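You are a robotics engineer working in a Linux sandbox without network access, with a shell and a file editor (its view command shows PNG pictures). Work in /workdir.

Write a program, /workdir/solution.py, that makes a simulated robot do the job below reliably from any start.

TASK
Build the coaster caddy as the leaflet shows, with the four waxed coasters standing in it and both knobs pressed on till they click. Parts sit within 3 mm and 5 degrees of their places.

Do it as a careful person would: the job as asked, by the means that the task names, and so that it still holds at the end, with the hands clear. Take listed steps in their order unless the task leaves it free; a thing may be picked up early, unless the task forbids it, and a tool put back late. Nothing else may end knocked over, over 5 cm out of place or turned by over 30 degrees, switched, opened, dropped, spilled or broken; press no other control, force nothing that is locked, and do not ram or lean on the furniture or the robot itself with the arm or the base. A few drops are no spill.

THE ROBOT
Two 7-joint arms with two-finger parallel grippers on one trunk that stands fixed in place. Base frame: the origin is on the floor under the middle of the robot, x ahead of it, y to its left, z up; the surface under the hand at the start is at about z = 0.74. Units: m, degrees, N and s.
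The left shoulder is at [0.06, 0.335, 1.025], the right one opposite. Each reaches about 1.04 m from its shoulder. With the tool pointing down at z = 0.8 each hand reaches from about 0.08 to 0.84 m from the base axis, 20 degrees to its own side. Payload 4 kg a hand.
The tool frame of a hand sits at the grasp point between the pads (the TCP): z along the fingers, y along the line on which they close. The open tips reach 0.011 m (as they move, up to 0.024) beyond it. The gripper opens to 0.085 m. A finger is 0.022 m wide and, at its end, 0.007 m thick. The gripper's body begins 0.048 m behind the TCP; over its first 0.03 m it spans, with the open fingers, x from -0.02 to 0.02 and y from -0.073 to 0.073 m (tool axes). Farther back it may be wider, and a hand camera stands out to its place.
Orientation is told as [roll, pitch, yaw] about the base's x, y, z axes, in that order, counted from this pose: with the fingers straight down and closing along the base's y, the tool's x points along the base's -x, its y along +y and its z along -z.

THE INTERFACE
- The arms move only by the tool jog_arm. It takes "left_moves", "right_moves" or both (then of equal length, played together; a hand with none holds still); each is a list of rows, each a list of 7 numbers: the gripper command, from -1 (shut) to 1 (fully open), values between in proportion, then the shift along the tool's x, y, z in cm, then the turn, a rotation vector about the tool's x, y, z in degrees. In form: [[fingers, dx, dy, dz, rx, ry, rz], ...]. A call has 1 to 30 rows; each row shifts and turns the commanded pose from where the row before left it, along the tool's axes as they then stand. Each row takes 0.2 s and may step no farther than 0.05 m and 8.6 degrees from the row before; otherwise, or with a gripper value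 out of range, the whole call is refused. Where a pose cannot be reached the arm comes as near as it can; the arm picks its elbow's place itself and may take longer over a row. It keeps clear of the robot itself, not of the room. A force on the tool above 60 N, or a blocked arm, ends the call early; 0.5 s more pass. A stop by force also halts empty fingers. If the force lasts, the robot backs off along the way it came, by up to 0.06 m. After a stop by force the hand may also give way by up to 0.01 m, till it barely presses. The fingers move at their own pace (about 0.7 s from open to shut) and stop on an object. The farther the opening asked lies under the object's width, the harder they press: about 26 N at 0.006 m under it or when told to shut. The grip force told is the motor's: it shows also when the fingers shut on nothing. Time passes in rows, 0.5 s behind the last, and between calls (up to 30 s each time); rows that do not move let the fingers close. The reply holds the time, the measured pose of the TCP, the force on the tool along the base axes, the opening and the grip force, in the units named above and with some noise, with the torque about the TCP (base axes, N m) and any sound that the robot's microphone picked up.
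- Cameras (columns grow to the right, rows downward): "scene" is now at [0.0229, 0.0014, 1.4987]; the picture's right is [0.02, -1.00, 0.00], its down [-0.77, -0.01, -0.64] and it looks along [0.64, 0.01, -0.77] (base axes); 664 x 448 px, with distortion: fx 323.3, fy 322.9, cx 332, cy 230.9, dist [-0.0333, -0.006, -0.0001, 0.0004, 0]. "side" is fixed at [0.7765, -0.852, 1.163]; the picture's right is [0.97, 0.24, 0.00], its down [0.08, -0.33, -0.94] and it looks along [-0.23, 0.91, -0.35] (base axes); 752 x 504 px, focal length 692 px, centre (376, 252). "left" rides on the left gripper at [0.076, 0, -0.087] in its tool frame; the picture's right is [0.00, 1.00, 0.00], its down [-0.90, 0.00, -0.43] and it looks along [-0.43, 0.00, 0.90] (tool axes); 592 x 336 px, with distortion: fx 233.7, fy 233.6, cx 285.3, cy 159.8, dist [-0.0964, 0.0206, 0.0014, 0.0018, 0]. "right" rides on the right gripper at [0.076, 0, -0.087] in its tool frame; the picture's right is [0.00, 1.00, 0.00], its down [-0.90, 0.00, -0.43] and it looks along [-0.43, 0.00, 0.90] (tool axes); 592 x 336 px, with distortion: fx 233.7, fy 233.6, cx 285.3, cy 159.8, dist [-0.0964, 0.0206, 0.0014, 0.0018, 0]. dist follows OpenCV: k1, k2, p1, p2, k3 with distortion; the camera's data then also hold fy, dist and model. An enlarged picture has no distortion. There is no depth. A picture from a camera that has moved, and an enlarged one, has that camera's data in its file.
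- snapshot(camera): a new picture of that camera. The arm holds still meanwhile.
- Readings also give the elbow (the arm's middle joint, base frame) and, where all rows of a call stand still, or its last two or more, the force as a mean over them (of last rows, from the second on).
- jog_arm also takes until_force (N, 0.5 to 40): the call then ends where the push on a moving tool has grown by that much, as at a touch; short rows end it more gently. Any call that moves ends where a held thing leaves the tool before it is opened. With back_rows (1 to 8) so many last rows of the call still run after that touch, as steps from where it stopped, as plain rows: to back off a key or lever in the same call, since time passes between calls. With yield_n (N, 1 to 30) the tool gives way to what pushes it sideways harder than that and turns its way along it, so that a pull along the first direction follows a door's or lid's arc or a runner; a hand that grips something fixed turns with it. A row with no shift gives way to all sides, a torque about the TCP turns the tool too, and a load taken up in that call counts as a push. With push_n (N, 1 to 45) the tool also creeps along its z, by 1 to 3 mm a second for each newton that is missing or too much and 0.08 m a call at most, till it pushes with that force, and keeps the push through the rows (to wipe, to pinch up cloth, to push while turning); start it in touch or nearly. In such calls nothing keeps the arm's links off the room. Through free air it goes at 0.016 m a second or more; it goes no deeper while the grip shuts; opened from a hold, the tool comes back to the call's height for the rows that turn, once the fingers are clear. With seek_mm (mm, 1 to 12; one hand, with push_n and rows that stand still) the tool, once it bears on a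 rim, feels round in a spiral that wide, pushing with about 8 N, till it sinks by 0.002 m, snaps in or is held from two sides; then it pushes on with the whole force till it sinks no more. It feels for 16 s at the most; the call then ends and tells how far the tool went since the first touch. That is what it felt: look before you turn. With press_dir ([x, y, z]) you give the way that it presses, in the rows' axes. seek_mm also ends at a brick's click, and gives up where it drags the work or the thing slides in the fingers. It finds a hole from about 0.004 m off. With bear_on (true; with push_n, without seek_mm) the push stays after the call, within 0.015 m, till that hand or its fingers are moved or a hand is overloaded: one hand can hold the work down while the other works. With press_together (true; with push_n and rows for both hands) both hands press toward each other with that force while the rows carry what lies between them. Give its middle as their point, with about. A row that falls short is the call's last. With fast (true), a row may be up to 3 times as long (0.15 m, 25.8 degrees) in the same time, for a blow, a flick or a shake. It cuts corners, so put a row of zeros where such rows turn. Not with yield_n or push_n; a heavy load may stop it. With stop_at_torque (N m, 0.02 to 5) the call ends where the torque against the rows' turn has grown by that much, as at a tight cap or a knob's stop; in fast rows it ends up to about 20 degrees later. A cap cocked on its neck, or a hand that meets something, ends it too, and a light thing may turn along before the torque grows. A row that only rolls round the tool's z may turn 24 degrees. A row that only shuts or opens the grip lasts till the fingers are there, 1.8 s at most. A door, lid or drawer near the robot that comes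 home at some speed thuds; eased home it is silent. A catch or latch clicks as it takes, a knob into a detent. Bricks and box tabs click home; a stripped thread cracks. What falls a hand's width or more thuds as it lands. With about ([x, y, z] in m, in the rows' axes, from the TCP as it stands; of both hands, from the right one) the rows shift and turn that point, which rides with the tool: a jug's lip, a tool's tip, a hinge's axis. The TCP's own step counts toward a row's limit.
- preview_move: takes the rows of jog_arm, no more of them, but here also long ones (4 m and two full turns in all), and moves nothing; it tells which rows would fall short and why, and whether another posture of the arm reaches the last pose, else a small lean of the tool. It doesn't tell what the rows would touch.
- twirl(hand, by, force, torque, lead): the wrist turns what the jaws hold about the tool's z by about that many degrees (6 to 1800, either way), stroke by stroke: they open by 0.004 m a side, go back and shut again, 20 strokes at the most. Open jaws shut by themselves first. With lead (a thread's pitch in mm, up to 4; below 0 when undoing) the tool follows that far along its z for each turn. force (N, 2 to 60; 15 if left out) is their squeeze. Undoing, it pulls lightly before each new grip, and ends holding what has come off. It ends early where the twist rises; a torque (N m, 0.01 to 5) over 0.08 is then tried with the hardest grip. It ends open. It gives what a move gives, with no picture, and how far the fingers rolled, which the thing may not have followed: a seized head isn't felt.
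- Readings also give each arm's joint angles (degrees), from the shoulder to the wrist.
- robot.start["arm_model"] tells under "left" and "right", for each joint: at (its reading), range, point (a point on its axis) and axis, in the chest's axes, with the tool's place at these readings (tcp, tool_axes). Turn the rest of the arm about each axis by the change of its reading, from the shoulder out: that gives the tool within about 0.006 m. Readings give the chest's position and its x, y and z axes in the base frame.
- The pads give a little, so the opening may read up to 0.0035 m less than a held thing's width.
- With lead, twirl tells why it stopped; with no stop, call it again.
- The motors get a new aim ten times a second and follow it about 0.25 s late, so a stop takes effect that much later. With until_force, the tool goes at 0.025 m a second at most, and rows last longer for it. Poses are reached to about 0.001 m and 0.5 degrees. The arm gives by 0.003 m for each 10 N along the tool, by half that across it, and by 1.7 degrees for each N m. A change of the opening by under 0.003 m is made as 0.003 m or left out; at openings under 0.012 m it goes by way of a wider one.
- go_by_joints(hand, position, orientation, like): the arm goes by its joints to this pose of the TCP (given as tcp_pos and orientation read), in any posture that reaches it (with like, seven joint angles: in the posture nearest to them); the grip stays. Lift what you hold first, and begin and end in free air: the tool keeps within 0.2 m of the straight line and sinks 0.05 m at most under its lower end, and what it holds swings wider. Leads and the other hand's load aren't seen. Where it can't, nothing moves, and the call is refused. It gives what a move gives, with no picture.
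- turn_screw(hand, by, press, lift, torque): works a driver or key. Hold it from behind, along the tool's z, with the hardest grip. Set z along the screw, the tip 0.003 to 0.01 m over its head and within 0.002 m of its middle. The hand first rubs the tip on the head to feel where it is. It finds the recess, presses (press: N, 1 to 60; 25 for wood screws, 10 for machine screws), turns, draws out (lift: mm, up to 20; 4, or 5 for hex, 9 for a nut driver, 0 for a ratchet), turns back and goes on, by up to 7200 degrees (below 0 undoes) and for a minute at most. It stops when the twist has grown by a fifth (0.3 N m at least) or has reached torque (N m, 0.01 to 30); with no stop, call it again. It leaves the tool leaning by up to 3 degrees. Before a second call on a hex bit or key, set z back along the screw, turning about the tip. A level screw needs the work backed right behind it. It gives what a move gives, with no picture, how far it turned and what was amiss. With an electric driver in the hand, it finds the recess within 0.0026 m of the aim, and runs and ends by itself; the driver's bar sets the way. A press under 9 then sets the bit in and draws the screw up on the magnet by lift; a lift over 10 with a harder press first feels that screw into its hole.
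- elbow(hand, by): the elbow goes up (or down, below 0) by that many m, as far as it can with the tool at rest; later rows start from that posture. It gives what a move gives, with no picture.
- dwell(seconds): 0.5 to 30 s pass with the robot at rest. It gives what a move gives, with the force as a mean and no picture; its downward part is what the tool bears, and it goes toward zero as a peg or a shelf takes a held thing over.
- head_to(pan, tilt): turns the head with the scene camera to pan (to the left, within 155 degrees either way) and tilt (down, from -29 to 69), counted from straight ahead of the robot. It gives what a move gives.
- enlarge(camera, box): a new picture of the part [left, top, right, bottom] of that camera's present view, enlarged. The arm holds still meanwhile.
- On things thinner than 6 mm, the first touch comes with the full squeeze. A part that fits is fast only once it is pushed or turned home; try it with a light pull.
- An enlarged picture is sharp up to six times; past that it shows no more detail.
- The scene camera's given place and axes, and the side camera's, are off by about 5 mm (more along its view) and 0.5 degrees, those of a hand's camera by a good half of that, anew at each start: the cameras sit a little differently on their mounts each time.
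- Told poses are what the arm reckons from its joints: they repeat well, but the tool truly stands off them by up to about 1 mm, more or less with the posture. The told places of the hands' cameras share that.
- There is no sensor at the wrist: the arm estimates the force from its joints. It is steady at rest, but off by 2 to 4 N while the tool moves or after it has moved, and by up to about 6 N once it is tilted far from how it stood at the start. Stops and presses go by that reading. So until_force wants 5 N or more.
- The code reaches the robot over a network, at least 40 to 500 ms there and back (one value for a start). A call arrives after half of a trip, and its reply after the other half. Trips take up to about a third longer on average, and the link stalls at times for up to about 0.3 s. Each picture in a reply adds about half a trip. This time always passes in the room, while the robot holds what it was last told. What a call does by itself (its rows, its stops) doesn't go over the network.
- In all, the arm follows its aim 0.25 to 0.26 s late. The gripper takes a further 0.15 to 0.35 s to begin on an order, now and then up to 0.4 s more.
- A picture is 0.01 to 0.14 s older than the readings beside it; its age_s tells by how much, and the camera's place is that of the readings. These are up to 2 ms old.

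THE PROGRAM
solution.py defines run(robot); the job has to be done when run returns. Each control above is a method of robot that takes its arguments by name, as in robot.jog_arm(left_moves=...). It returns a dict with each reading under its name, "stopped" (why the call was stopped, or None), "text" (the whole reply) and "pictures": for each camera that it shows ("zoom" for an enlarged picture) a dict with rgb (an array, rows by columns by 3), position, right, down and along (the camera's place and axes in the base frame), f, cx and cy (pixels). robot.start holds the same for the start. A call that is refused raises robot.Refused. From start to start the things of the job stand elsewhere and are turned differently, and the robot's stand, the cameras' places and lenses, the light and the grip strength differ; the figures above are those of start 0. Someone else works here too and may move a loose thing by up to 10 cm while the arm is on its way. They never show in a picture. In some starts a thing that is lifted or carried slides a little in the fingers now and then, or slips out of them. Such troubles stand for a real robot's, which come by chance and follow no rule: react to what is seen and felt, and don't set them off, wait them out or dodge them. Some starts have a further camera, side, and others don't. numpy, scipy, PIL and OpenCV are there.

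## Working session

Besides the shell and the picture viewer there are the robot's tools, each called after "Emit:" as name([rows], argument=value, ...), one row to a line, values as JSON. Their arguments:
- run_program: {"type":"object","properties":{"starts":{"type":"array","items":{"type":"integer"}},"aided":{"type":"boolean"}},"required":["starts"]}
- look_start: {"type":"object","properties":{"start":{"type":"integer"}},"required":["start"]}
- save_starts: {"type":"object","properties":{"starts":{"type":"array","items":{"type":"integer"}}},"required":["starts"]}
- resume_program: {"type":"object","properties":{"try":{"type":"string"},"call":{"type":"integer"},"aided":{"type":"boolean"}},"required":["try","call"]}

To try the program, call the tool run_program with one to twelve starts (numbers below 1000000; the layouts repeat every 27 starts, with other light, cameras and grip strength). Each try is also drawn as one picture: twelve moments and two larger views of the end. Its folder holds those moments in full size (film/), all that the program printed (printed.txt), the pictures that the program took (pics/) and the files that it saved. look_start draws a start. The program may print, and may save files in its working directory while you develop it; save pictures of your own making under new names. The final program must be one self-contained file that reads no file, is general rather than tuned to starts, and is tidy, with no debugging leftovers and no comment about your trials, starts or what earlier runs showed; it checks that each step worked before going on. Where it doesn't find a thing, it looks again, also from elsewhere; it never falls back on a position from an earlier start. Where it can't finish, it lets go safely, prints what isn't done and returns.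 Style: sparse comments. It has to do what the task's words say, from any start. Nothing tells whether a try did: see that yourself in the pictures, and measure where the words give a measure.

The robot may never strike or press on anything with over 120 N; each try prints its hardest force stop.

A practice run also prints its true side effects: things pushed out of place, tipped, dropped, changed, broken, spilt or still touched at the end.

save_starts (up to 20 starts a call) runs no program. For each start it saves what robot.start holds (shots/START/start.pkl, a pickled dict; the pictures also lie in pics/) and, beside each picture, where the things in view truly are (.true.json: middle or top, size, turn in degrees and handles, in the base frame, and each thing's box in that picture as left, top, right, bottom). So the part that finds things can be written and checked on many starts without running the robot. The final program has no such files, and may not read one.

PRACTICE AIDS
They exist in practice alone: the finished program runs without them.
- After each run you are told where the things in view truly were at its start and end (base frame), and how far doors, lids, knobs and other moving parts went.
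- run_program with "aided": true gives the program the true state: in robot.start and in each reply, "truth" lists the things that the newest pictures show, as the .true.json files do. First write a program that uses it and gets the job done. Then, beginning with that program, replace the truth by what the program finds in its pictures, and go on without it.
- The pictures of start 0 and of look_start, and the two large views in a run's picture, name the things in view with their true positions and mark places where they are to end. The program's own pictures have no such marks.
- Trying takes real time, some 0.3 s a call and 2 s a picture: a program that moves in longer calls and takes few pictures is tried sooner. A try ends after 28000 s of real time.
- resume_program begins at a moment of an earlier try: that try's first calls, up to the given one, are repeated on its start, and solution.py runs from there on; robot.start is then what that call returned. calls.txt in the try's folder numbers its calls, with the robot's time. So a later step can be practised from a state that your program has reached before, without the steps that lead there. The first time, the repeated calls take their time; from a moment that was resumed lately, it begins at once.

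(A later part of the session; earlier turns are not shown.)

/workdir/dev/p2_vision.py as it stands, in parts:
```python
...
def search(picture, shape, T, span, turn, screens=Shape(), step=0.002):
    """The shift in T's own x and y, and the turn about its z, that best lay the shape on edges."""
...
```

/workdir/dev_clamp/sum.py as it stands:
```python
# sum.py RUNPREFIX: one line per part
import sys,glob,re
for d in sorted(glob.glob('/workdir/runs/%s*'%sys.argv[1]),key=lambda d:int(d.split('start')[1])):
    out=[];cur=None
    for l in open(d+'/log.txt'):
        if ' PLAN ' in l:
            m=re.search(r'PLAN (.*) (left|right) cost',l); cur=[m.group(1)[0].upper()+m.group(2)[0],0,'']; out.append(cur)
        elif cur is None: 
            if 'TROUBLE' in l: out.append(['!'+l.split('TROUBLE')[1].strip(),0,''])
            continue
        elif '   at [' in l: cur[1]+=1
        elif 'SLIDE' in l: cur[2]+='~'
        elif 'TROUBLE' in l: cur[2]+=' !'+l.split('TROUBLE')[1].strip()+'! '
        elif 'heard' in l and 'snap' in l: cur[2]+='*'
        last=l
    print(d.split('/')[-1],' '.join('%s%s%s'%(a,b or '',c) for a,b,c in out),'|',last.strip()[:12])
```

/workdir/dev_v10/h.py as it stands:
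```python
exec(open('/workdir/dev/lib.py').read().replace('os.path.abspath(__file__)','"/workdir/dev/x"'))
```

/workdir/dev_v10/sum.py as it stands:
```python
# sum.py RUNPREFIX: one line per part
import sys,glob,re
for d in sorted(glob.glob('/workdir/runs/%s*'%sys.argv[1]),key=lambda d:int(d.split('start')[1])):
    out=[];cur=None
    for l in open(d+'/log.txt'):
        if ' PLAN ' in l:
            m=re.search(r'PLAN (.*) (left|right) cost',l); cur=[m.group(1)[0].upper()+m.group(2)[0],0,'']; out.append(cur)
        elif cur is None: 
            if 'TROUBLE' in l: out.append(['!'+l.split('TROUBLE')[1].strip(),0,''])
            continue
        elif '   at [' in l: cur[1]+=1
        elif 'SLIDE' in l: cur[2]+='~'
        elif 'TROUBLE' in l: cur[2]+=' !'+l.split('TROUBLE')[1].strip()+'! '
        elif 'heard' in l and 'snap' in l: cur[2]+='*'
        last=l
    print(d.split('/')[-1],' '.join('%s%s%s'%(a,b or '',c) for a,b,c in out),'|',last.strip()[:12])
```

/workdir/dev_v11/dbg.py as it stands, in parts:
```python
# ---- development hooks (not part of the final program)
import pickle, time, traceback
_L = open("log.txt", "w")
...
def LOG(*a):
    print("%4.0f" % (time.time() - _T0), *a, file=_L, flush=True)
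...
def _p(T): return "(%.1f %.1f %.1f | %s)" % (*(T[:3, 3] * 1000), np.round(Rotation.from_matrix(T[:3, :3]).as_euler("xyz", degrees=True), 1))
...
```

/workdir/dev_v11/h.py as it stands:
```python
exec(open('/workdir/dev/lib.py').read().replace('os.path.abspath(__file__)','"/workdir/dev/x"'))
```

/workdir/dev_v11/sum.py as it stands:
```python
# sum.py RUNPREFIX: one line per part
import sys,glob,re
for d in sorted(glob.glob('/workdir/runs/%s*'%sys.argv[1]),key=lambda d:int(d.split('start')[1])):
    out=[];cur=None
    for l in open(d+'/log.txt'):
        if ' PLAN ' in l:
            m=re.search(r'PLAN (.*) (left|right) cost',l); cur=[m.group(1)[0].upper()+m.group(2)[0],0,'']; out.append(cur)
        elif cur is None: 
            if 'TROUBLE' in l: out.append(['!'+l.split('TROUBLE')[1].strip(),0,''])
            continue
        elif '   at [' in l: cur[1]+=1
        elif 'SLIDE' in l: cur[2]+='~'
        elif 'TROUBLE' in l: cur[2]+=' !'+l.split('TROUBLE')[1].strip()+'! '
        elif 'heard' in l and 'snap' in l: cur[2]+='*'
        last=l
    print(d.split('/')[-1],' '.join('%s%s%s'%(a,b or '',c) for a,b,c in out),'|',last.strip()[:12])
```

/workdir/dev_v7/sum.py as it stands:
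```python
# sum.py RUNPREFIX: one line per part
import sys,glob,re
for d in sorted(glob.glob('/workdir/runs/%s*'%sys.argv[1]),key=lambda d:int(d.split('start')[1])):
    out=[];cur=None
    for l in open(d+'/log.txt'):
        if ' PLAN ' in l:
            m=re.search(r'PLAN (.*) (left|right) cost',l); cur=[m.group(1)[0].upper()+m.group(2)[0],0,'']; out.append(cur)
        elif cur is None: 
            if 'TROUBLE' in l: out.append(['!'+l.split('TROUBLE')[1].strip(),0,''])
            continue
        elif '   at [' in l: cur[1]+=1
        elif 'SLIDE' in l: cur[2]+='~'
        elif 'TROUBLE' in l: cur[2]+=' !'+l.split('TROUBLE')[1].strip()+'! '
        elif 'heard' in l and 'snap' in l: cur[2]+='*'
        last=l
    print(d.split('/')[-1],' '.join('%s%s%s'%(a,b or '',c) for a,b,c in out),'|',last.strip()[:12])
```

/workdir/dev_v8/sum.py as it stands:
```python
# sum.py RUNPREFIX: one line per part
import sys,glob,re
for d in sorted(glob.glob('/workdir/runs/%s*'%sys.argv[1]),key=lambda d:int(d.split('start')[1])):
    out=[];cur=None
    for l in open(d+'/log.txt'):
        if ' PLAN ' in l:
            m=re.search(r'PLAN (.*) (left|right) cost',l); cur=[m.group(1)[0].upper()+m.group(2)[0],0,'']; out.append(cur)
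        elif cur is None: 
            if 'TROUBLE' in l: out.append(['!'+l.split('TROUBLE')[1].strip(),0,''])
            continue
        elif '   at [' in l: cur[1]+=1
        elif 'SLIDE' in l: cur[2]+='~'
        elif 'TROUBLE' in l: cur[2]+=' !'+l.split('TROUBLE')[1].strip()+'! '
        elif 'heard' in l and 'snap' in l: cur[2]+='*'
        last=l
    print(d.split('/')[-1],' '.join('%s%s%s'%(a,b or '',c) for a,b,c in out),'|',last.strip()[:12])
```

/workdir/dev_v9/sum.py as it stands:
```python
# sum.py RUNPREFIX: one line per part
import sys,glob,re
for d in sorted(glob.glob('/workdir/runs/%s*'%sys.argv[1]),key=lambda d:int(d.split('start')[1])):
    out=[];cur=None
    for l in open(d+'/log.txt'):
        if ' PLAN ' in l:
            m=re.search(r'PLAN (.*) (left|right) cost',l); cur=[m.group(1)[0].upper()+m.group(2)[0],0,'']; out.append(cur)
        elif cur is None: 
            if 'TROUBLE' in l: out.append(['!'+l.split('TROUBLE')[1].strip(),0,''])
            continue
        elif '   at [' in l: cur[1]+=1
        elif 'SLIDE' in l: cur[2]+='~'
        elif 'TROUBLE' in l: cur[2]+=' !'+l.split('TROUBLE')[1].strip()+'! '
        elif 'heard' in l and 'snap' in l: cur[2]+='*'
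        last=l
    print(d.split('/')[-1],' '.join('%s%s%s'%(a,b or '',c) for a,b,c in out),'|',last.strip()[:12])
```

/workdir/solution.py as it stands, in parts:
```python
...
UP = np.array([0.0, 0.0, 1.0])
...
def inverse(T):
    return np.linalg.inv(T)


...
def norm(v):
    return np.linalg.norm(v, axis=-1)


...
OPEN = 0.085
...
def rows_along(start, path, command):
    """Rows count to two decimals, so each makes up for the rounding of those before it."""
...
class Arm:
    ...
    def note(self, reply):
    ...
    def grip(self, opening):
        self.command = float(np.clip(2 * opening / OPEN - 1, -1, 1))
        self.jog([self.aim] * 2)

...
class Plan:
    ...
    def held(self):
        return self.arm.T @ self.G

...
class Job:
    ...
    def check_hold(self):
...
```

```bash
cd /workdir; for f in h.py plan_test.py fall_test.py; do sed 's#/workdir/dev/#/workdir/dev_v11/#g' dev/$f > dev_v11/$f; done; (python3 dev_v11/plan_test.py 3 17 > tmp/a1.txt 2>&1; python3 dev_v11/fall_test.py c 31 32 >> tmp/a1.txt 2>&1; python3 dev_v11/fall_test.py r 8 9 >> tmp/a1.txt 2>&1;  python3 dev_v11/fall_test.py e 1 2 >> tmp/a1.txt 2>&1) & (python3 dev/plan_test.py 3 17 > tmp/a2.txt 2>&1; python3 dev/fall_test.py c 31 32 >> tmp/a2.txt 2>&1; python3 dev/fall_test.py r 8 9 >> tmp/a2.txt 2>&1; python3 dev/fall_test.py e 1 2 >> tmp/a2.txt 2>&1); wait; diff <(sed 's/ [0-9]*s\b//g' tmp/a1.txt) <(sed 's/ [0-9]*s\b//g' tmp/a2.txt) && echo same; cut -c1-150 tmp/a2.txt
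```

```text
same
3 Er0.7[0 10/12 h51 n20/20 c0] Er0.7[0 12/12 h51 n26/26 c0] Rl0.8[0 11/12 h83 n31/32 c0] Rr2.5[0r9 9/12 h83 n59/60 c0] Cr2.5[20 10/3 h76 n22/23 c0] Cr
17 Er1.6[-22 11/12 h51 n31/31 c0] Er1.6[-22 12/12 h51 n24/24 c0] Rr0.6[0 10/12 h83 n14/15 c0] Rl0.9[0 12/12 h191 n36/36 c0] Cl2.3[20 9/3 h76 n37/38 c0
31 [393. 127.] Drag -0.7 d33 2s Pivot^ 0.5 d60 2s seat4.9 5s
32 [277.  55.] Drag -0.6 d49 2s Pivot^ 0.4 d60 2s seat4.5 4s
8 [ 292. -195.] Grip 1.9 d439 3s Pivot^ 0.8 d16 4s seat1.4 6s
9 [411.  48.] Grip 0.8 d193 2s Pivot^ 0.4 d13 2s seat1.0 3s
1 [ 579. -298.] Grip 0.9 d254 1s seat3.2 4s
2 [ 741. -286.] Grip 0.4 d65 2s seat4.8 3s
```

```bash
cd /workdir; python3 - <<'E'
import glob,re
import numpy as np
rows=[]
for d in sorted(glob.glob('runs/0[4-6]*')):
    try: L=open(d+'/log.txt').read().split('\n')
    except: continue
    if any('DROP' in l for l in L) and 0: continue
    for i,l in enumerate(L):
        if 'TROUBLE' in l and ('slipped out' in l) and 'DROP' not in L[i-1]:
            j=i
            while j>0 and ' PLAN ' not in L[j]: j-=1
            calls=[x for x in L[j:i] if re.search(r'#\d+ t\d+ [lr] ',x)]
            g=[k for k,x in enumerate(calls) if re.search(r' [lr] 2  \[',x)]
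            if not g: continue
            c=calls[g[0]:]
            t=lambda x:int(re.search(r' t(\d+) ',x).group(1)); p=lambda x:np.array(eval(re.search(r'\[[-0-9., ]*\]',x).group(0)))
            m=re.search(r'stopped in row (\d+)',c[-1])
            rows.append((d[5:],l.split('the ')[1].split(' slipped')[0],t(c[-1])-t(c[0]),len(c)-1,m and int(m.group(1)),np.round((p(c[-1])-p(c[0]))*1000).astype(int).tolist()))
for r in rows: print(*r)
E
```

```text
042_start23 coaster 15 5 6 [11, 184, -72]
042_start69 rail 4 1 11 [3, -17, 34]
047_start77 coaster 21 6 12 [-33, 223, -62]
047_start83 coaster 3 1 6 [0, -1, 29]
047_start83 knob 6 1 18 [-118, -31, 104]
047_start84 coaster 5 1 13 [-17, -67, 68]
047_start84 coaster 5 1 14 [-15, 16, 62]
048_start83 knob 6 1 17 [-128, -30, 117]
050_start86 handle bar 22 5 16 [-65, 50, -82]
050_start86 handle bar 17 4 10 [0, -1, -62]
050_start88 coaster 4 1 8 [-8, -3, 34]
050_start88 knob 5 1 11 [-30, -26, 30]
050_start91 coaster 33 8 24 [0, -23, -32]
050_start92 rail 4 1 12 [26, -50, 40]
050_start96 handle bar 11 2 13 [23, 238, 30]
055_start92 rail 5 1 16 [-1, -94, 31]
060_start128 coaster 32 9 1 [-115, -129, -33]
060_start130 rail 7 1 23 [108, -115, 41]
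060_start130 coaster 7 1 27 [37, -260, 25]
060_start130 coaster 4 1 12 [0, -50, 30]
064_start204 coaster 5 1 10 [-27, -32, 33]
064_start205 coaster 15 5 14 [29, 304, -72]
064_start205 coaster 7 1 23 [-172, -141, 12]
064_start209 coaster 13 5 6 [2, 164, -68]
064_start210 end piece 4 1 13 [-16, 82, 31]
065_start147 coaster 13 4 12 [47, 53, -34]
065_start148 coaster 7 1 25 [-60, -176, 72]
```

```bash
cd /workdir; cat > dev/drop.py <<'E'

# forced drops
_rng = np.random.default_rng(int(time.time() * 1000) % 1000003)
_DROPS = dict(order=None, takes=0, at=None, done=0, near=None)
_DROP_P = np.array(globals().get("_DROP_P", [1, 1, 1, 1, 1.6, 1.6, 1.6, 1.6, 0.7, 0.5, 0.5]), float)
_DROPS["order"] = set(_rng.choice(11, globals().get("_DROP_N", 1), False, _DROP_P / _DROP_P.sum()).tolist())
_take0 = Job.take
def _take1(self, plan):
    _take0(self, plan)
    n = len(self.bench.fitted)
    _DROPS["at"] = _DROPS["near"] = None
    if n in _DROPS["order"] and plan.seat is not None:
        _DROPS["order"].discard(n)
        if _rng.random() < globals().get("_DROP_LATE", 0.0): _DROPS["near"] = _rng.uniform(0.004, 0.09)
        else: _DROPS["at"] = int(_rng.integers(7, 26))
Job.take = _take1
_move0 = Job.move
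def _move1(self, arm, path, **options):
    plan = self.holding
    if not plan or len(path) < 4:
        return _move0(self, arm, path, **options)
    if _DROPS["near"] is not None:
        seat = (self.bench.base @ plan.seat)[:3, 3] + plan.part.kind.hover * UP
        ks = [k for k, T in enumerate(path[:-1]) if k > 0 and norm((T @ plan.G)[:3, 3] - seat) < _DROPS["near"] + 0.01]
        if not ks: return _move0(self, arm, path, **options)
        k = ks[0]; _DROPS["near"] = None
        if k > 20: _move0(self, arm, path[:k - 12], **options); path = path[k - 12:]; k = 12
    elif _DROPS["at"] is not None and len(path) >= 6:
        k = min(_DROPS["at"], len(path) - 2, 25); _DROPS["at"] = None
    else:
        return _move0(self, arm, path, **options)
    rows = rows_along(arm.aim, path[:k + 2], arm.command)
    for r in rows[max(0, k - 1):]: r[0] = 2 * (plan.grip.width + 0.004) / OPEN - 1
    arm.note(arm.robot.jog_arm(**{arm.side + "_moves": rows})); arm.aim = arm.T
    LOG("DROP", plan.part.kind.name, "row", k, "of", len(path), "held", _p(plan.held()), "on base", _p(inverse(self.bench.base) @ plan.held()))
    arm.width = 0.0; _DROPS["done"] += 1
    self.check_hold()
Job.move = _move1
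E
cat > dev/mkdrop.sh <<'E'
#!/bin/sh
# mkdrop.sh N "weights" late
cd /workdir; { cat dev/p[0-9]_*.py dev/dbg.py; echo "_DROP_N = $1"; [ -n "$2" ] && echo "_DROP_P = [$2]"; echo "_DROP_LATE = ${3:-0}"; cat dev/drop.py; } > solution.py; python3 -m py_compile solution.py
E
sed -i 's/^import pickle, time, traceback/import pickle, time, traceback, warnings\nwarnings.filterwarnings("ignore", message="Gimbal")/' dev/dbg.py
dev/mkdrop.sh 2 "1,1.2,1,1,1,1,1,1,2,1.5,1.5" 1
```

```text
(no output)
```

Emit:
run_program(starts=[152,153,154,155,156,157,158,159,160,161,162,163], aided=true)

```text
start 152: the program ran to its end; ended at 777 s after 425 calls; force stops 0; side effects: none; picture: runs/066_start152/film.png
truly, at the start (base frame, m): caddy base middle [0.595, 0.102, 0.75], turned -48.0 degrees; waxed coaster middle [0.379, 0.307, 0.792], turned 45.0 degrees; waxed coaster middle [0.412, 0.274, 0.792], turned 45.0 degrees; waxed coaster middle [0.444, 0.242, 0.792], turned 45.0 degrees; waxed coaster middle [0.477, 0.209, 0.792], turned 45.0 degrees; caddy end piece middle [0.713, -0.027, 0.83], turned -45.0 degrees; caddy rail middle [0.351, 0.1, 0.751], turned 128.0 degrees; caddy end piece middle [0.758, -0.072, 0.83], turned -45.0 degrees; caddy rail middle [0.553, -0.043, 0.751], turned -56.0 degrees; caddy handle bar middle [0.702, -0.169, 0.746], turned 142.0 degrees; caddy knob middle [0.693, -0.231, 0.751], turned 40.0 degrees; caddy knob middle [0.852, -0.021, 0.751], turned -123.0 degrees; coaster caddy leaflet middle [0.74, 0.24, 0.873], turned -46.0 degrees
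truly, at the end (base frame, m): caddy base middle [0.592, 0.098, 0.75], turned -48.0 degrees; waxed coaster middle [0.567, 0.128, 0.793], turned -138.0 degrees; waxed coaster middle [0.584, 0.109, 0.793], turned 42.0 degrees; waxed coaster middle [0.601, 0.089, 0.793], turned 41.0 degrees; waxed coaster middle [0.618, 0.07, 0.793], turned -48.0 degrees; caddy end piece middle [0.548, 0.147, 0.831], turned -48.0 degrees; caddy rail middle [0.551, 0.061, 0.787], turned 132.0 degrees; caddy end piece middle [0.636, 0.049, 0.831], turned -48.0 degrees; caddy rail middle [0.633, 0.135, 0.787], turned -48.0 degrees; caddy handle bar middle [0.592, 0.098, 0.898], turned 132.0 degrees; caddy knob middle [0.636, 0.05, 0.915], turned 83.0 degrees; caddy knob middle [0.548, 0.147, 0.915], turned -141.0 degrees

start 153: the program ran to its end; ended at 1050 s after 463 calls; force stops 0; side effects: none; picture: runs/066_start153/film.png
truly, at the start (base frame, m): caddy base middle [0.453, -0.138, 0.75], turned -95.0 degrees; waxed coaster middle [0.435, 0.199, 0.792], turned 0.0 degrees; waxed coaster middle [0.435, 0.153, 0.792], turned 0.0 degrees; waxed coaster middle [0.435, 0.107, 0.792], turned 0.0 degrees; waxed coaster middle [0.435, 0.061, 0.792], turned 0.0 degrees; caddy end piece middle [0.435, -0.273, 0.83], turned -90.0 degrees; caddy rail middle [0.26, 0.117, 0.751], turned -96.0 degrees; caddy end piece middle [0.435, -0.337, 0.83], turned -90.0 degrees; caddy rail middle [0.326, 0.063, 0.751], turned -106.0 degrees; caddy handle bar middle [0.299, -0.123, 0.746], turned 97.0 degrees; caddy knob middle [0.305, -0.301, 0.751], turned 71.0 degrees; caddy knob middle [0.556, -0.332, 0.751], turned 2.0 degrees; coaster caddy leaflet middle [0.65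, -0.045, 0.873], turned -90.0 degrees; red hose plug middle [0.395, -0.478, 0.747], turned -90.0 degrees; red hose plug middle [0.395, -0.532, 0.747], turned -90.0 degrees; red trainer hose middle [0.303, -0.543, 0.744]
truly, at the end (base frame, m): caddy base middle [0.453, -0.14, 0.75], turned -96.0 degrees; waxed coaster middle [0.448, -0.178, 0.793], turned -6.0 degrees; waxed coaster middle [0.451, -0.153, 0.793], turned -6.0 degrees; waxed coaster middle [0.455, -0.127, 0.793], turned -7.0 degrees; waxed coaster middle [0.457, -0.101, 0.793], turned -6.0 degrees; caddy end piece middle [0.46, -0.074, 0.831], turned -96.0 degrees; caddy rail middle [0.398, -0.134, 0.787], turned -96.0 degrees; caddy end piece middle [0.445, -0.205, 0.831], turned 84.0 degrees; caddy rail middle [0.508, -0.145, 0.787], turned -96.0 degrees; caddy handle bar middle [0.452, -0.14, 0.898], turned 83.0 degrees; caddy knob middle [0.46, -0.075, 0.915], turned 95.0 degrees; caddy knob middle [0.445, -0.205, 0.915], turned 36.0 degrees; green trainer hose middle [0.303, -0.655, 0.744]; red trainer hose middle [0.303, -0.543, 0.744]; green hose plug middle [0.395, -0.644, 0.747], turned -90.0 degrees

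start 154: the program ran to its end; ended at 1074 s after 733 calls; force stops 0; side effects: none; picture: runs/066_start154/film.png
truly, at the start (base frame, m): caddy base middle [0.65, 0.012, 0.75], turned -145.0 degrees; waxed coaster middle [0.45, 0.236, 0.792], turned 45.0 degrees; waxed coaster middle [0.482, 0.204, 0.792], turned 45.0 degrees; waxed coaster middle [0.515, 0.171, 0.792], turned 45.0 degrees; waxed coaster middle [0.547, 0.139, 0.792], turned 45.0 degrees; caddy end piece middle [0.783, -0.098, 0.83], turned -45.0 degrees; caddy rail middle [0.394, 0.052, 0.751], turned -59.0 degrees; caddy end piece middle [0.829, -0.143, 0.83], turned -45.0 degrees; caddy rail middle [0.443, 0.114, 0.751], turned -30.0 degrees; caddy handle bar middle [0.586, -0.137, 0.746], turned -27.0 degrees; caddy knob middle [0.843, -0.255, 0.751], turned 95.0 degrees; caddy knob middle [0.711, -0.214, 0.751], turned -78.0 degrees; coaster caddy leaflet middle [0.815, 0.163, 0.873], turned -45.0 degrees
truly, at the end (base frame, m): caddy base middle [0.645, 0.018, 0.75], turned -147.0 degrees; waxed coaster middle [0.612, -0.003, 0.793], turned 122.0 degrees; waxed coaster middle [0.634, 0.01, 0.793], turned 33.0 degrees; waxed coaster middle [0.656, 0.026, 0.793], turned 123.0 degrees; waxed coaster middle [0.678, 0.039, 0.793], turned 123.0 degrees; caddy end piece middle [0.589, -0.017, 0.831], turned 32.0 degrees; caddy rail middle [0.615, 0.065, 0.787], turned 32.0 degrees; caddy end piece middle [0.7, 0.054, 0.831], turned 32.0 degrees; caddy rail middle [0.674, -0.028, 0.787], turned 32.0 degrees; caddy handle bar middle [0.644, 0.018, 0.898], turned -148.0 degrees; caddy knob middle [0.701, 0.054, 0.915], turned 129.0 degrees; caddy knob middle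 [0.589, -0.017, 0.915], turned -45.0 degrees

start 155: the program ran to its end; ended at 797 s after 383 calls; force stops 0; side effects: none; picture: runs/066_start155/film.png
truly, at the start (base frame, m): caddy base middle [0.485, -0.09, 0.75], turned -90.0 degrees; waxed coaster middle [0.485, 0.199, 0.792], turned 0.0 degrees; waxed coaster middle [0.485, 0.153, 0.792], turned 0.0 degrees; waxed coaster middle [0.485, 0.107, 0.792], turned 0.0 degrees; waxed coaster middle [0.485, 0.061, 0.792], turned 0.0 degrees; caddy end piece middle [0.485, -0.273, 0.83], turned -90.0 degrees; caddy rail middle [0.294, 0.037, 0.751], turned 82.0 degrees; caddy end piece middle [0.485, -0.337, 0.83], turned -90.0 degrees; caddy rail middle [0.369, 0.15, 0.751], turned -76.0 degrees; caddy handle bar middle [0.359, -0.058, 0.746], turned -92.0 degrees; caddy knob middle [0.316, -0.302, 0.751], turned -167.0 degrees; caddy knob middle [0.548, -0.383, 0.751], turned 147.0 degrees; coaster caddy leaflet middle [0.682, -0.041, 0.873], turned -87.0 degrees; red hose plug middle [0.445, -0.478, 0.747], turned -90.0 degrees; red hose plug middle [0.445, -0.532, 0.747], turned -90.0 degrees
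truly, at the end (base frame, m): caddy base middle [0.483, -0.088, 0.75], turned -90.0 degrees; waxed coaster middle [0.483, -0.127, 0.793], turned 0.0 degrees; waxed coaster middle [0.482, -0.102, 0.793], turned 0.0 degrees; waxed coaster middle [0.483, -0.076, 0.793], turned 1.0 degrees; waxed coaster middle [0.482, -0.049, 0.793], turned 0.0 degrees; caddy end piece middle [0.483, -0.022, 0.831], turned 90.0 degrees; caddy rail middle [0.427, -0.088, 0.787], turned 90.0 degrees; caddy end piece middle [0.483, -0.154, 0.831], turned -90.0 degrees; caddy rail middle [0.538, -0.088, 0.787], turned -90.0 degrees; caddy handle bar middle [0.482, -0.088, 0.898], turned -90.0 degrees; caddy knob middle [0.483, -0.022, 0.915], turned 163.0 degrees; caddy knob middle [0.483, -0.154, 0.915], turned 178.0 degrees; green trainer hose middle [0.353, -0.655, 0.744]

start 156: the program ran to its end; ended at 1194 s after 656 calls; force stops 0; side effects: none; picture: runs/066_start156/film.png
truly, at the start (base frame, m): caddy base middle [0.377, -0.197, 0.75], turned -124.0 degrees; waxed coaster middle [0.435, 0.099, 0.792], turned 0.0 degrees; waxed coaster middle [0.435, 0.053, 0.792], turned 0.0 degrees; waxed coaster middle [0.435, 0.007, 0.792], turned 0.0 degrees; waxed coaster middle [0.435, -0.039, 0.792], turned 0.0 degrees; caddy end piece middle [0.435, -0.373, 0.83], turned -90.0 degrees; caddy rail middle [0.229, -0.021, 0.751], turned -93.0 degrees; caddy end piece middle [0.435, -0.437, 0.83], turned -90.0 degrees; caddy rail middle [0.312, 0.02, 0.751], turned -105.0 degrees; caddy handle bar middle [0.328, -0.504, 0.746], turned 171.0 degrees; caddy knob middle [0.55, -0.495, 0.751], turned 132.0 degrees; caddy knob middle [0.332, -0.355,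 0.751], turned 126.0 degrees; red hose plug middle [0.395, -0.578, 0.747], turned -90.0 degrees; red hose plug middle [0.395, -0.632, 0.747], turned -90.0 degrees; green hose plug middle [0.395, -0.69, 0.747], turned -90.0 degrees; green hose plug middle [0.395, -0.744, 0.747], turned -90.0 degrees
truly, at the end (base frame, m): caddy base middle [0.376, -0.201, 0.75], turned -125.0 degrees; waxed coaster middle [0.355, -0.233, 0.8], turned -35.0 degrees; waxed coaster middle [0.369, -0.211, 0.793], turned -35.0 degrees; waxed coaster middle [0.383, -0.19, 0.793], turned -35.0 degrees; waxed coaster middle [0.398, -0.168, 0.793], turned -35.0 degrees; caddy end piece middle [0.414, -0.147, 0.831], turned -125.0 degrees; caddy rail middle [0.331, -0.169, 0.787], turned -125.0 degrees; caddy end piece middle [0.338, -0.255, 0.831], turned -125.0 degrees; caddy rail middle [0.421, -0.233, 0.787], turned -125.0 degrees; caddy handle bar middle [0.328, -0.504, 0.746], turned 171.0 degrees; caddy knob middle [0.55, -0.495, 0.751], turned 132.0 degrees; caddy knob middle [0.332, -0.355, 0.751], turned 126.0 degrees; green trainer hose middle [0.303, -0.755, 0.744]; red trainer hose middle [0.303, -0.643, 0.744]; green hose plug middle [0.395, -0.744, 0.747], turned -90.0 degrees; green hose plug middle [0.395, -0.69, 0.747], turned -90.0 degrees
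Stopped: the coaster can't be reached. Not fitted: 1 x coaster, 1 x handle bar, 2 x knob.

start 157: the program ran to its end; ended at 886 s after 472 calls; force stops 0; side effects: none; picture: runs/066_start157/film.png
truly, at the start (base frame, m): caddy base middle [0.68, -0.001, 0.75], turned 137.0 degrees; waxed coaster middle [0.45, 0.236, 0.792], turned 45.0 degrees; waxed coaster middle [0.482, 0.204, 0.792], turned 45.0 degrees; waxed coaster middle [0.515, 0.171, 0.792], turned 45.0 degrees; waxed coaster middle [0.547, 0.139, 0.792], turned 45.0 degrees; caddy end piece middle [0.783, -0.098, 0.83], turned -45.0 degrees; caddy rail middle [0.424, 0.017, 0.751], turned -49.0 degrees; caddy end piece middle [0.829, -0.143, 0.83], turned -45.0 degrees; caddy rail middle [0.406, 0.107, 0.751], turned -48.0 degrees; caddy handle bar middle [0.582, -0.139, 0.746], turned 134.0 degrees; caddy knob middle [0.585, -0.057, 0.751], turned -6.0 degrees; caddy knob middle [0.681, -0.21, 0.751], turned 37.0 degrees; coaster caddy leaflet middle [0.825, 0.14, 0.873], turned -49.0 degrees
truly, at the end (base frame, m): caddy base middle [0.676, -0.005, 0.75], turned 137.0 degrees; waxed coaster middle [0.704, -0.031, 0.793], turned 48.0 degrees; waxed coaster middle [0.685, -0.014, 0.793], turned 47.0 degrees; waxed coaster middle [0.666, 0.004, 0.793], turned 47.0 degrees; waxed coaster middle [0.648, 0.022, 0.793], turned 47.0 degrees; caddy end piece middle [0.628, 0.04, 0.831], turned -43.0 degrees; caddy rail middle [0.638, -0.046, 0.787], turned -43.0 degrees; caddy end piece middle [0.724, -0.051, 0.831], turned -43.0 degrees; caddy rail middle [0.713, 0.035, 0.787], turned -43.0 degrees; caddy handle bar middle [0.676, -0.006, 0.898], turned 137.0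 degrees; caddy knob middle [0.724, -0.051, 0.915], turned 5.0 degrees; caddy knob middle [0.627, 0.04, 0.915], turned 145.0 degrees

start 158: the program ran to its end; ended at 797 s after 440 calls; force stops 0; side effects: none; picture: runs/066_start158/film.png
truly, at the start (base frame, m): caddy base middle [0.461, -0.073, 0.75], turned -2.0 degrees; waxed coaster middle [0.485, 0.249, 0.792], turned 0.0 degrees; waxed coaster middle [0.485, 0.203, 0.792], turned 0.0 degrees; waxed coaster middle [0.485, 0.157, 0.792], turned 0.0 degrees; waxed coaster middle [0.485, 0.111, 0.792], turned 0.0 degrees; caddy end piece middle [0.485, -0.223, 0.83], turned -90.0 degrees; caddy rail middle [0.308, 0.095, 0.751], turned -77.0 degrees; caddy end piece middle [0.485, -0.287, 0.83], turned -90.0 degrees; caddy rail middle [0.382, 0.182, 0.751], turned -91.0 degrees; caddy handle bar middle [0.306, -0.089, 0.746], turned 76.0 degrees; caddy knob middle [0.492, -0.357, 0.751], turned 58.0 degrees; caddy knob middle [0.324, -0.263, 0.751], turned -114.0 degrees; coaster caddy leaflet middle [0.701, -0.034, 0.873], turned -90.0 degrees; red hose plug middle [0.445, -0.428, 0.747], turned -90.0 degrees; red hose plug middle [0.445, -0.482, 0.747], turned -90.0 degrees; red trainer hose middle [0.353, -0.493, 0.744]
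truly, at the end (base frame, m): caddy base middle [0.462, -0.072, 0.75], turned -1.0 degrees; waxed coaster middle [0.501, -0.073, 0.793], turned 89.0 degrees; waxed coaster middle [0.475, -0.072, 0.793], turned 89.0 degrees; waxed coaster middle [0.449, -0.072, 0.793], turned 89.0 degrees; waxed coaster middle [0.423, -0.071, 0.793], turned -91.0 degrees; caddy end piece middle [0.397, -0.07, 0.831], turned 179.0 degrees; caddy rail middle [0.463, -0.016, 0.787], turned -1.0 degrees; caddy end piece middle [0.528, -0.073, 0.831], turned -1.0 degrees; caddy rail middle [0.461, -0.127, 0.787], turned 179.0 degrees; caddy handle bar middle [0.463, -0.072, 0.898], turned -1.0 degrees; caddy knob middle [0.528, -0.073, 0.915], turned 101.0 degrees; caddy knob middle [0.397, -0.07, 0.915], turned -115.0 degrees; green trainer hose middle [0.353, -0.605, 0.744]

start 159: the program ran to its end; ended at 1134 s after 578 calls; force stops 0; side effects: none; picture: runs/066_start159/film.png
truly, at the start (base frame, m): caddy base middle [0.432, -0.092, 0.75], turned -90.0 degrees; waxed coaster middle [0.435, 0.199, 0.792], turned 0.0 degrees; waxed coaster middle [0.435, 0.153, 0.792], turned 0.0 degrees; waxed coaster middle [0.435, 0.107, 0.792], turned 0.0 degrees; waxed coaster middle [0.435, 0.061, 0.792], turned 0.0 degrees; caddy end piece middle [0.435, -0.273, 0.83], turned -90.0 degrees; caddy rail middle [0.271, 0.103, 0.751], turned -95.0 degrees; caddy end piece middle [0.435, -0.337, 0.83], turned -90.0 degrees; caddy rail middle [0.324, 0.138, 0.751], turned -89.0 degrees; caddy handle bar middle [0.292, -0.084, 0.746], turned -79.0 degrees; caddy knob middle [0.305, -0.242, 0.751], turned 174.0 degrees; caddy knob middle [0.301, -0.297,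 0.751], turned 48.0 degrees; coaster caddy leaflet middle [0.633, -0.078, 0.873], turned -93.0 degrees; red hose plug middle [0.395, -0.478, 0.747], turned -90.0 degrees; red hose plug middle [0.395, -0.532, 0.747], turned -90.0 degrees
truly, at the end (base frame, m): caddy base middle [0.429, -0.091, 0.75], turned -89.0 degrees; waxed coaster middle [0.43, -0.13, 0.793], turned -179.0 degrees; waxed coaster middle [0.429, -0.104, 0.793], turned -179.0 degrees; waxed coaster middle [0.429, -0.078, 0.793], turned -179.0 degrees; waxed coaster middle [0.428, -0.052, 0.793], turned -179.0 degrees; caddy end piece middle [0.428, -0.026, 0.831], turned -89.0 degrees; caddy rail middle [0.374, -0.093, 0.787], turned -89.0 degrees; caddy end piece middle [0.43, -0.158, 0.831], turned -89.0 degrees; caddy rail middle [0.485, -0.09, 0.787], turned -89.0 degrees; caddy handle bar middle [0.429, -0.092, 0.898], turned -89.0 degrees; caddy knob middle [0.428, -0.026, 0.915], turned -155.0 degrees; caddy knob middle [0.43, -0.158, 0.915], turned 79.0 degrees; green trainer hose middle [0.303, -0.655, 0.744]; red trainer hose middle [0.303, -0.543, 0.744]; green hose plug middle [0.395, -0.644, 0.747], turned -90.0 degrees

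start 160: the program ran to its end; ended at 1106 s after 515 calls; force stops 0; side effects: none; picture: runs/066_start160/film.png
truly, at the start (base frame, m): caddy base middle [0.53, -0.133, 0.75], turned -84.0 degrees; waxed coaster middle [0.535, 0.199, 0.792], turned 0.0 degrees; waxed coaster middle [0.535, 0.153, 0.792], turned 0.0 degrees; waxed coaster middle [0.535, 0.107, 0.792], turned 0.0 degrees; waxed coaster middle [0.535, 0.061, 0.792], turned 0.0 degrees; caddy end piece middle [0.535, -0.273, 0.83], turned -90.0 degrees; caddy rail middle [0.365, 0.119, 0.751], turned -74.0 degrees; caddy end piece middle [0.535, -0.337, 0.83], turned -90.0 degrees; caddy rail middle [0.441, 0.135, 0.751], turned -93.0 degrees; caddy handle bar middle [0.376, -0.068, 0.746], turned -82.0 degrees; caddy knob middle [0.427, -0.277, 0.751], turned -114.0 degrees; caddy knob middle [0.397, -0.214, 0.751], turned 57.0 degrees; coaster caddy leaflet middle [0.726, -0.052, 0.873], turned -92.0 degrees; red hose plug middle [0.495, -0.478, 0.747], turned -90.0 degrees; red hose plug middle [0.495, -0.532, 0.747], turned -90.0 degrees
truly, at the end (base frame, m): caddy base middle [0.529, -0.132, 0.75], turned -84.0 degrees; waxed coaster middle [0.533, -0.171, 0.793], turned 5.0 degrees; waxed coaster middle [0.529, -0.145, 0.793], turned 6.0 degrees; waxed coaster middle [0.528, -0.12, 0.793], turned 6.0 degrees; waxed coaster middle [0.525, -0.094, 0.793], turned 6.0 degrees; caddy end piece middle [0.522, -0.067, 0.831], turned -84.0 degrees; caddy rail middle [0.474, -0.138, 0.787], turned -84.0 degrees; caddy end piece middle [0.535, -0.198, 0.831], turned -84.0 degrees; caddy rail middle [0.584, -0.127, 0.787], turned -84.0 degrees; caddy handle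 bar middle [0.529, -0.132, 0.898], turned -84.0 degrees; caddy knob middle [0.522, -0.067, 0.915], turned -142.0 degrees; caddy knob middle [0.535, -0.197, 0.915], turned 62.0 degrees; green trainer hose middle [0.403, -0.655, 0.744]

start 161: the program ran to its end; ended at 908 s after 434 calls; force stops 0; side effects: none; picture: runs/066_start161/film.png
truly, at the start (base frame, m): caddy base middle [0.441, -0.126, 0.75], turned 71.0 degrees; waxed coaster middle [0.435, 0.199, 0.792], turned 0.0 degrees; waxed coaster middle [0.435, 0.153, 0.792], turned 0.0 degrees; waxed coaster middle [0.435, 0.107, 0.792], turned 0.0 degrees; waxed coaster middle [0.435, 0.061, 0.792], turned 0.0 degrees; caddy end piece middle [0.435, -0.273, 0.83], turned -90.0 degrees; caddy rail middle [0.251, 0.083, 0.751], turned 99.0 degrees; caddy end piece middle [0.435, -0.337, 0.83], turned -90.0 degrees; caddy rail middle [0.342, 0.106, 0.751], turned -95.0 degrees; caddy handle bar middle [0.319, -0.396, 0.746], turned -4.0 degrees; caddy knob middle [0.24, -0.162, 0.751], turned 3.0 degrees; caddy knob middle [0.324, -0.263, 0.751], turned -28.0 degrees; coaster caddy leaflet middle [0.644, -0.09, 0.873], turned -90.0 degrees; red hose plug middle [0.395, -0.478, 0.747], turned -90.0 degrees; red hose plug middle [0.395, -0.532, 0.747], turned -90.0 degrees; green hose plug middle [0.395, -0.59, 0.747], turned -90.0 degrees
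truly, at the end (base frame, m): caddy base middle [0.442, -0.128, 0.75], turned 70.0 degrees; waxed coaster middle [0.429, -0.165, 0.793], turned -19.0 degrees; waxed coaster middle [0.438, -0.14, 0.793], turned -20.0 degrees; waxed coaster middle [0.447, -0.116, 0.793], turned -20.0 degrees; waxed coaster middle [0.455, -0.091, 0.793], turned -20.0 degrees; caddy end piece middle [0.465, -0.066, 0.831], turned -110.0 degrees; caddy rail middle [0.39, -0.11, 0.787], turned 70.0 degrees; caddy end piece middle [0.42, -0.191, 0.831], turned -110.0 degrees; caddy rail middle [0.494, -0.147, 0.787], turned -110.0 degrees; caddy handle bar middle [0.442, -0.128, 0.898], turned 70.0 degrees; caddy knob middle [0.465, -0.066, 0.915], turned 13.0 degrees; caddy knob middle [0.42, -0.191, 0.915], turned -18.0 degrees; green trainer hose middle [0.303, -0.655, 0.744]; red trainer hose middle [0.303, -0.543, 0.744]; green hose plug middle [0.395, -0.644, 0.747], turned -90.0 degrees

start 162: the program ran to its end; ended at 1299 s after 734 calls; force stops 0; side effects: none; picture: runs/066_start162/film.png
truly, at the start (base frame, m): caddy base middle [0.67, 0.028, 0.75], turned -44.0 degrees; waxed coaster middle [0.45, 0.236, 0.792], turned 45.0 degrees; waxed coaster middle [0.482, 0.204, 0.792], turned 45.0 degrees; waxed coaster middle [0.515, 0.171, 0.792], turned 45.0 degrees; waxed coaster middle [0.547, 0.139, 0.792], turned 45.0 degrees; caddy end piece middle [0.783, -0.098, 0.83], turned -45.0 degrees; caddy rail middle [0.433, 0.063, 0.751], turned -12.0 degrees; caddy end piece middle [0.829, -0.143, 0.83], turned -45.0 degrees; caddy rail middle [0.594, -0.054, 0.751], turned 137.0 degrees; caddy handle bar middle [0.668, -0.19, 0.746],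 turned -43.0 degrees; caddy knob middle [0.85, -0.244, 0.751], turned 105.0 degrees; caddy knob middle [0.533, -0.119, 0.751], turned 132.0 degrees; coaster caddy leaflet middle [0.833, 0.122, 0.873], turned -45.0 degrees
truly, at the end (base frame, m): caddy base middle [0.67, 0.021, 0.75], turned -45.0 degrees; waxed coaster middle [0.697, -0.006, 0.793], turned 46.0 degrees; waxed coaster middle [0.679, 0.012, 0.793], turned 45.0 degrees; waxed coaster middle [0.66, 0.03, 0.793], turned 45.0 degrees; waxed coaster middle [0.642, 0.049, 0.793], turned 45.0 degrees; caddy end piece middle [0.623, 0.067, 0.831], turned -45.0 degrees; caddy rail middle [0.708, 0.06, 0.787], turned 135.0 degrees; caddy end piece middle [0.717, -0.025, 0.831], turned -45.0 degrees; caddy rail middle [0.631, -0.018, 0.787], turned 136.0 degrees; caddy handle bar middle [0.67, 0.021, 0.898], turned -45.0 degrees; caddy knob middle [0.623, 0.067, 0.915], turned 106.0 degrees; caddy knob middle [0.04, -0.174, 0.056], turned -108.0 degrees
Stopped: the knob wasn't found. Not fitted: 1 x knob.

start 163: the program ran to its end; ended at 899 s after 442 calls; force stops 0; side effects: none; picture: runs/066_start163/film.png
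truly, at the start (base frame, m): caddy base middle [0.477, -0.079, 0.75], turned 97.0 degrees; waxed coaster middle [0.485, 0.249, 0.792], turned 0.0 degrees; waxed coaster middle [0.485, 0.203, 0.792], turned 0.0 degrees; waxed coaster middle [0.485, 0.157, 0.792], turned 0.0 degrees; waxed coaster middle [0.485, 0.111, 0.792], turned 0.0 degrees; caddy end piece middle [0.485, -0.223, 0.83], turned -90.0 degrees; caddy rail middle [0.315, 0.171, 0.751], turned -84.0 degrees; caddy end piece middle [0.485, -0.287, 0.83], turned -90.0 degrees; caddy rail middle [0.38, 0.125, 0.751], turned 97.0 degrees; caddy handle bar middle [0.321, -0.085, 0.746], turned 62.0 degrees; caddy knob middle [0.499, -0.403, 0.751], turned 93.0 degrees; caddy knob middle [0.383, -0.26, 0.751], turned 174.0 degrees; coaster caddy leaflet middle [0.687, -0.013, 0.873], turned -93.0 degrees; red hose plug middle [0.445, -0.428, 0.747], turned -90.0 degrees
truly, at the end (base frame, m): caddy base middle [0.481, -0.078, 0.75], turned 97.0 degrees; waxed coaster middle [0.477, -0.04, 0.793], turned -174.0 degrees; waxed coaster middle [0.479, -0.066, 0.793], turned -173.0 degrees; waxed coaster middle [0.482, -0.091, 0.793], turned -173.0 degrees; waxed coaster middle [0.486, -0.117, 0.793], turned -173.0 degrees; caddy end piece middle [0.473, -0.013, 0.831], turned -84.0 degrees; caddy rail middle [0.426, -0.084, 0.787], turned -83.0 degrees; caddy end piece middle [0.489, -0.144, 0.831], turned -84.0 degrees; caddy rail middle [0.536, -0.073, 0.787], turned 97.0 degrees; caddy handle bar middle [0.481, -0.078, 0.898], turned 97.0 degrees; caddy knob middle [0.473, -0.013, 0.915], turned 130.0 degrees; caddy knob middle [0.489, -0.144, 0.915], turned -180.0 degrees; green trainer hose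 middle [0.353, -0.605, 0.744]
```

```bash
cd /workdir; python3 dev/sum.py 066 | sed 's/stopped in row.*as the tool got/F/; s/the //g; s/ in fingers//g' | cut -c1-700; for s in 156 162; do grep -n "DROP\|LOCATED\|  truth\|STATE\|TROUBLE" runs/066_start$s/log.txt | grep -A7 DROP | cut -c1-330; done
```

```text
066_start152 Er2 Er2 Rr2 Rl2 Cl !coaster slipped out!  Cl Cl4 Cl4 Cl5 Cl !coaster slipped out!  Cl6 Hl2 Kr2* Kr2* | 847 end
066_start153 Er2 Er !end piece slipped out!  Er Er El2 Rl2 Rr2 Cr4 Cr~ !coaster slid!  Cr4 Cr4 Cr5 Hr2 Kr !knob slipped out!  Kr3* Kl2* | 1087 end
066_start154 Er2 El2 Rl2 Rr2 Cl4 Cl4 Cl !coaster slipped out!  Cl Cl Cr4 Cr4 Hr !handle bar slipped out!  !handle bar can't be reached!  !handle bar can't be reached!  !handle bar can't be reached!  Hr Hr2 Kr2* Kr3* | 1242 end
066_start155 Er !end piece slipped out!  Er2 Er2 Rr !rail slipped out!  Rr2 Rr2 Cr5 Cr4 Cr4 Cr4 Hr2 Kr2* Kr2* | 859 end
066_start156 Er !end piece slipped out!  El Er2 Er2 Rr2 Rr2 Cr4 Cr !coaster slipped out!  Cr Cr Cr4 Cr4 Cr5 !coaster doesn't sit right!  !coaster can't be reached!  !coaster can't be reached!  !coaster can't be reached!  !coaster can't be reached!  !coaster can't be reached!  !coaster can't be reached!  !coaster can't be reached!  !coaster can't be reached!  !coaster can't be reached!  !coaster can't be reached!  !coaster can't be reached!  | 1202 end
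066_start157 Er2 Er !end piece slipped out!  Er Er2 Rr2 Rl2 Cl6 Cr4 !coaster doesn't sit right!  Cr4 Cr4 !coaster doesn't sit right!  Hr2 Kr2* Kr !knob slipped out!  Kr2* | 939 end
066_start158 Er2 Er !end piece slipped out!  Er2 Rr2 Rr2 Cr !coaster slipped out!  Cr Cr5 Cl5 Cl4 Cl4 Hl2 Kl3* Kr !fingers didn't close on knob!  Kr2* | 917 end
066_start159 Er2 Er !end piece slipped out!  Er Er2 Rr !rail slipped out!  Rl2 Rl !rail slipped out!  Rr2 Cr~ !coaster slid!  Cl !left hand was stopped: pose is out of reach!  Cr4 Cr !coaster slipped out!  Cl4 Cl4 Cl~ !coaster slid!  Cr4 Hr2 Kl2* Kl2* | 1194 end
066_start160 Er2 Er2 Rr2 Rr2 Cr4 Cr4 Cr4 Cr !coaster slipped out!  Cr4 Hr2 Kr2* Kr !knob slipped out!  Kr Kr Kr Kl Kl2* | 1142 end
066_start161 Er2 Er !end piece slipped out!  Er Er4 Rr2 Rr2 Cr4 Cr4 Cr~ !coaster slid!  Cr4 Cr4 Hr !handle bar slipped out!  Hr2 Kl2* Kl2* | 969 end
066_start162 Er2 Er2 Rr2 Rl2 Cl4 Cl5 Cl4 Cr4 !coaster doesn't sit right!  Hl !handle bar slipped out!  Hl2 Kl Kr !knob slipped out!  Kr Kl2* !knob wasn't found!  | 1528 end
066_start163 Er2 Er2 Rr !rail slipped out!  Rr2 Rr2 Cr4 Cr4 Cr4 Cl4 Hl !handle bar slipped out!  Hl Hr2 Kr2* Kr2* | 1015 end
34:  55 DROP end piece row 18 of 24 held (400.1 -181.1 791.3 | [ -0.1  -0.2 -33.8]) on base (26.1 -10.8 31.3 | [ -0.1  -0.2 -89.8])
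35:  55 TROUBLE the end piece slipped out
61:  98 LOCATED end piece True loose [('(404.7 -234.9 766.0 | [-90.    0.  163.9])', array([ 385.2, -302.4,  766. ]))] fitted 0
62:  98       truth [([0.386, -0.303, 0.766], 150.0, 90), ([0.435, -0.437, 0.83], -90.0, 0)]
63:  98 STATE at call 43
86: 151 STATE at call 63
127: 215 STATE at call 90
168: 256 STATE at call 112
--
333: 519 DROP coaster row 12 of 20 held (320.5 -157.9 818.2 | [  1.7   3.5 -35. ]) on base (1.9 69.8 58.2 | [  1.7   3.5 -90.1])
334: 519 TROUBLE the coaster slipped out
361: 554 LOCATED coaster True loose [('(256.5 -112.2 747.5 | [ 90.   -0.  152.7])', array([278.3, -70. , 747.5]))] fitted 5
362: 554       truth [([0.435, 0.099, 0.792], 0.0, 90), ([0.435, 0.053, 0.792], 0.0, 90), ([0.278, -0.07, 0.747], 63.0, 0), ([0.399, -0.167, 0.793], -36.0, 90), ([0.637, -0.181, 0.873], -94.0, 0)]
363: 554 STATE at call 248
404: 607 LOCATED coaster True loose [('(277.4 -22.3 747.5 | [-90.    0.  -90.7])', array([324.9, -22.8, 747.5]))] fitted 5
405: 607       truth [([0.435, 0.099, 0.792], 0.0, 90), ([0.435, 0.053, 0.792], 0.0, 90), ([0.325, -0.023, 0.747], 89.0, 0), ([0.399, -0.167, 0.793], -36.0, 90), ([0.637, -0.181, 0.873], -94.0, 0)]
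406: 607 STATE at call 284
447: 659 DROP handle bar row 12 of 18 held (641.4 -7.5 919.7 | [  0.1  -0.  135.1]) on base (0.1 41.1 159.7 | [ 0.1 -0.  -0. ])
448: 659 TROUBLE the handle bar slipped out
482: 711 LOCATED handle bar True loose [('(518.4 -115.7 745.5 | [  0.    0.  -37.7])', array([ 518.4, -115.7,  751.5]))] fitted 8
483: 711       truth [([0.518, -0.115, 0.746], -38.0, 0)]
484: 711 STATE at call 313
530: 761 STATE at call 339
571: 826 LOCATED knob False loose [] fitted 9
572: 826       truth [([0.85, -0.244, 0.751], 105.0, 0), ([0.04, -0.174, 0.056], -109.0, 90)]
--
594: 871 DROP knob row 12 of 17 held (580.7 67.7 921.6 | [  0.    0.3 -14.5]) on base (96.6 30.4 161.6 | [   0.     0.3 -149.7])
595: 871 TROUBLE the knob slipped out
626: 917 LOCATED knob True loose [('(575.7 63.6 762.0 | [-180.     0.  -178.2])', array([575.7,  63.6, 751. ]))] fitted 9
627: 917       truth [([0.575, 0.064, 0.751], 74.0, 0), ([0.04, -0.174, 0.056], -109.0, 90)]
628: 917 STATE at call 424
676:1087 LOCATED knob True loose [('(525.3 19.5 740.0 | [  0.    0.  -94.3])', array([525.3,  19.5, 751. ]))] fitted 9
677:1087       truth [([0.525, 0.02, 0.751], 87.0, 0), ([0.04, -0.174, 0.056], -109.0, 90)]
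678:1087 STATE at call 467
```

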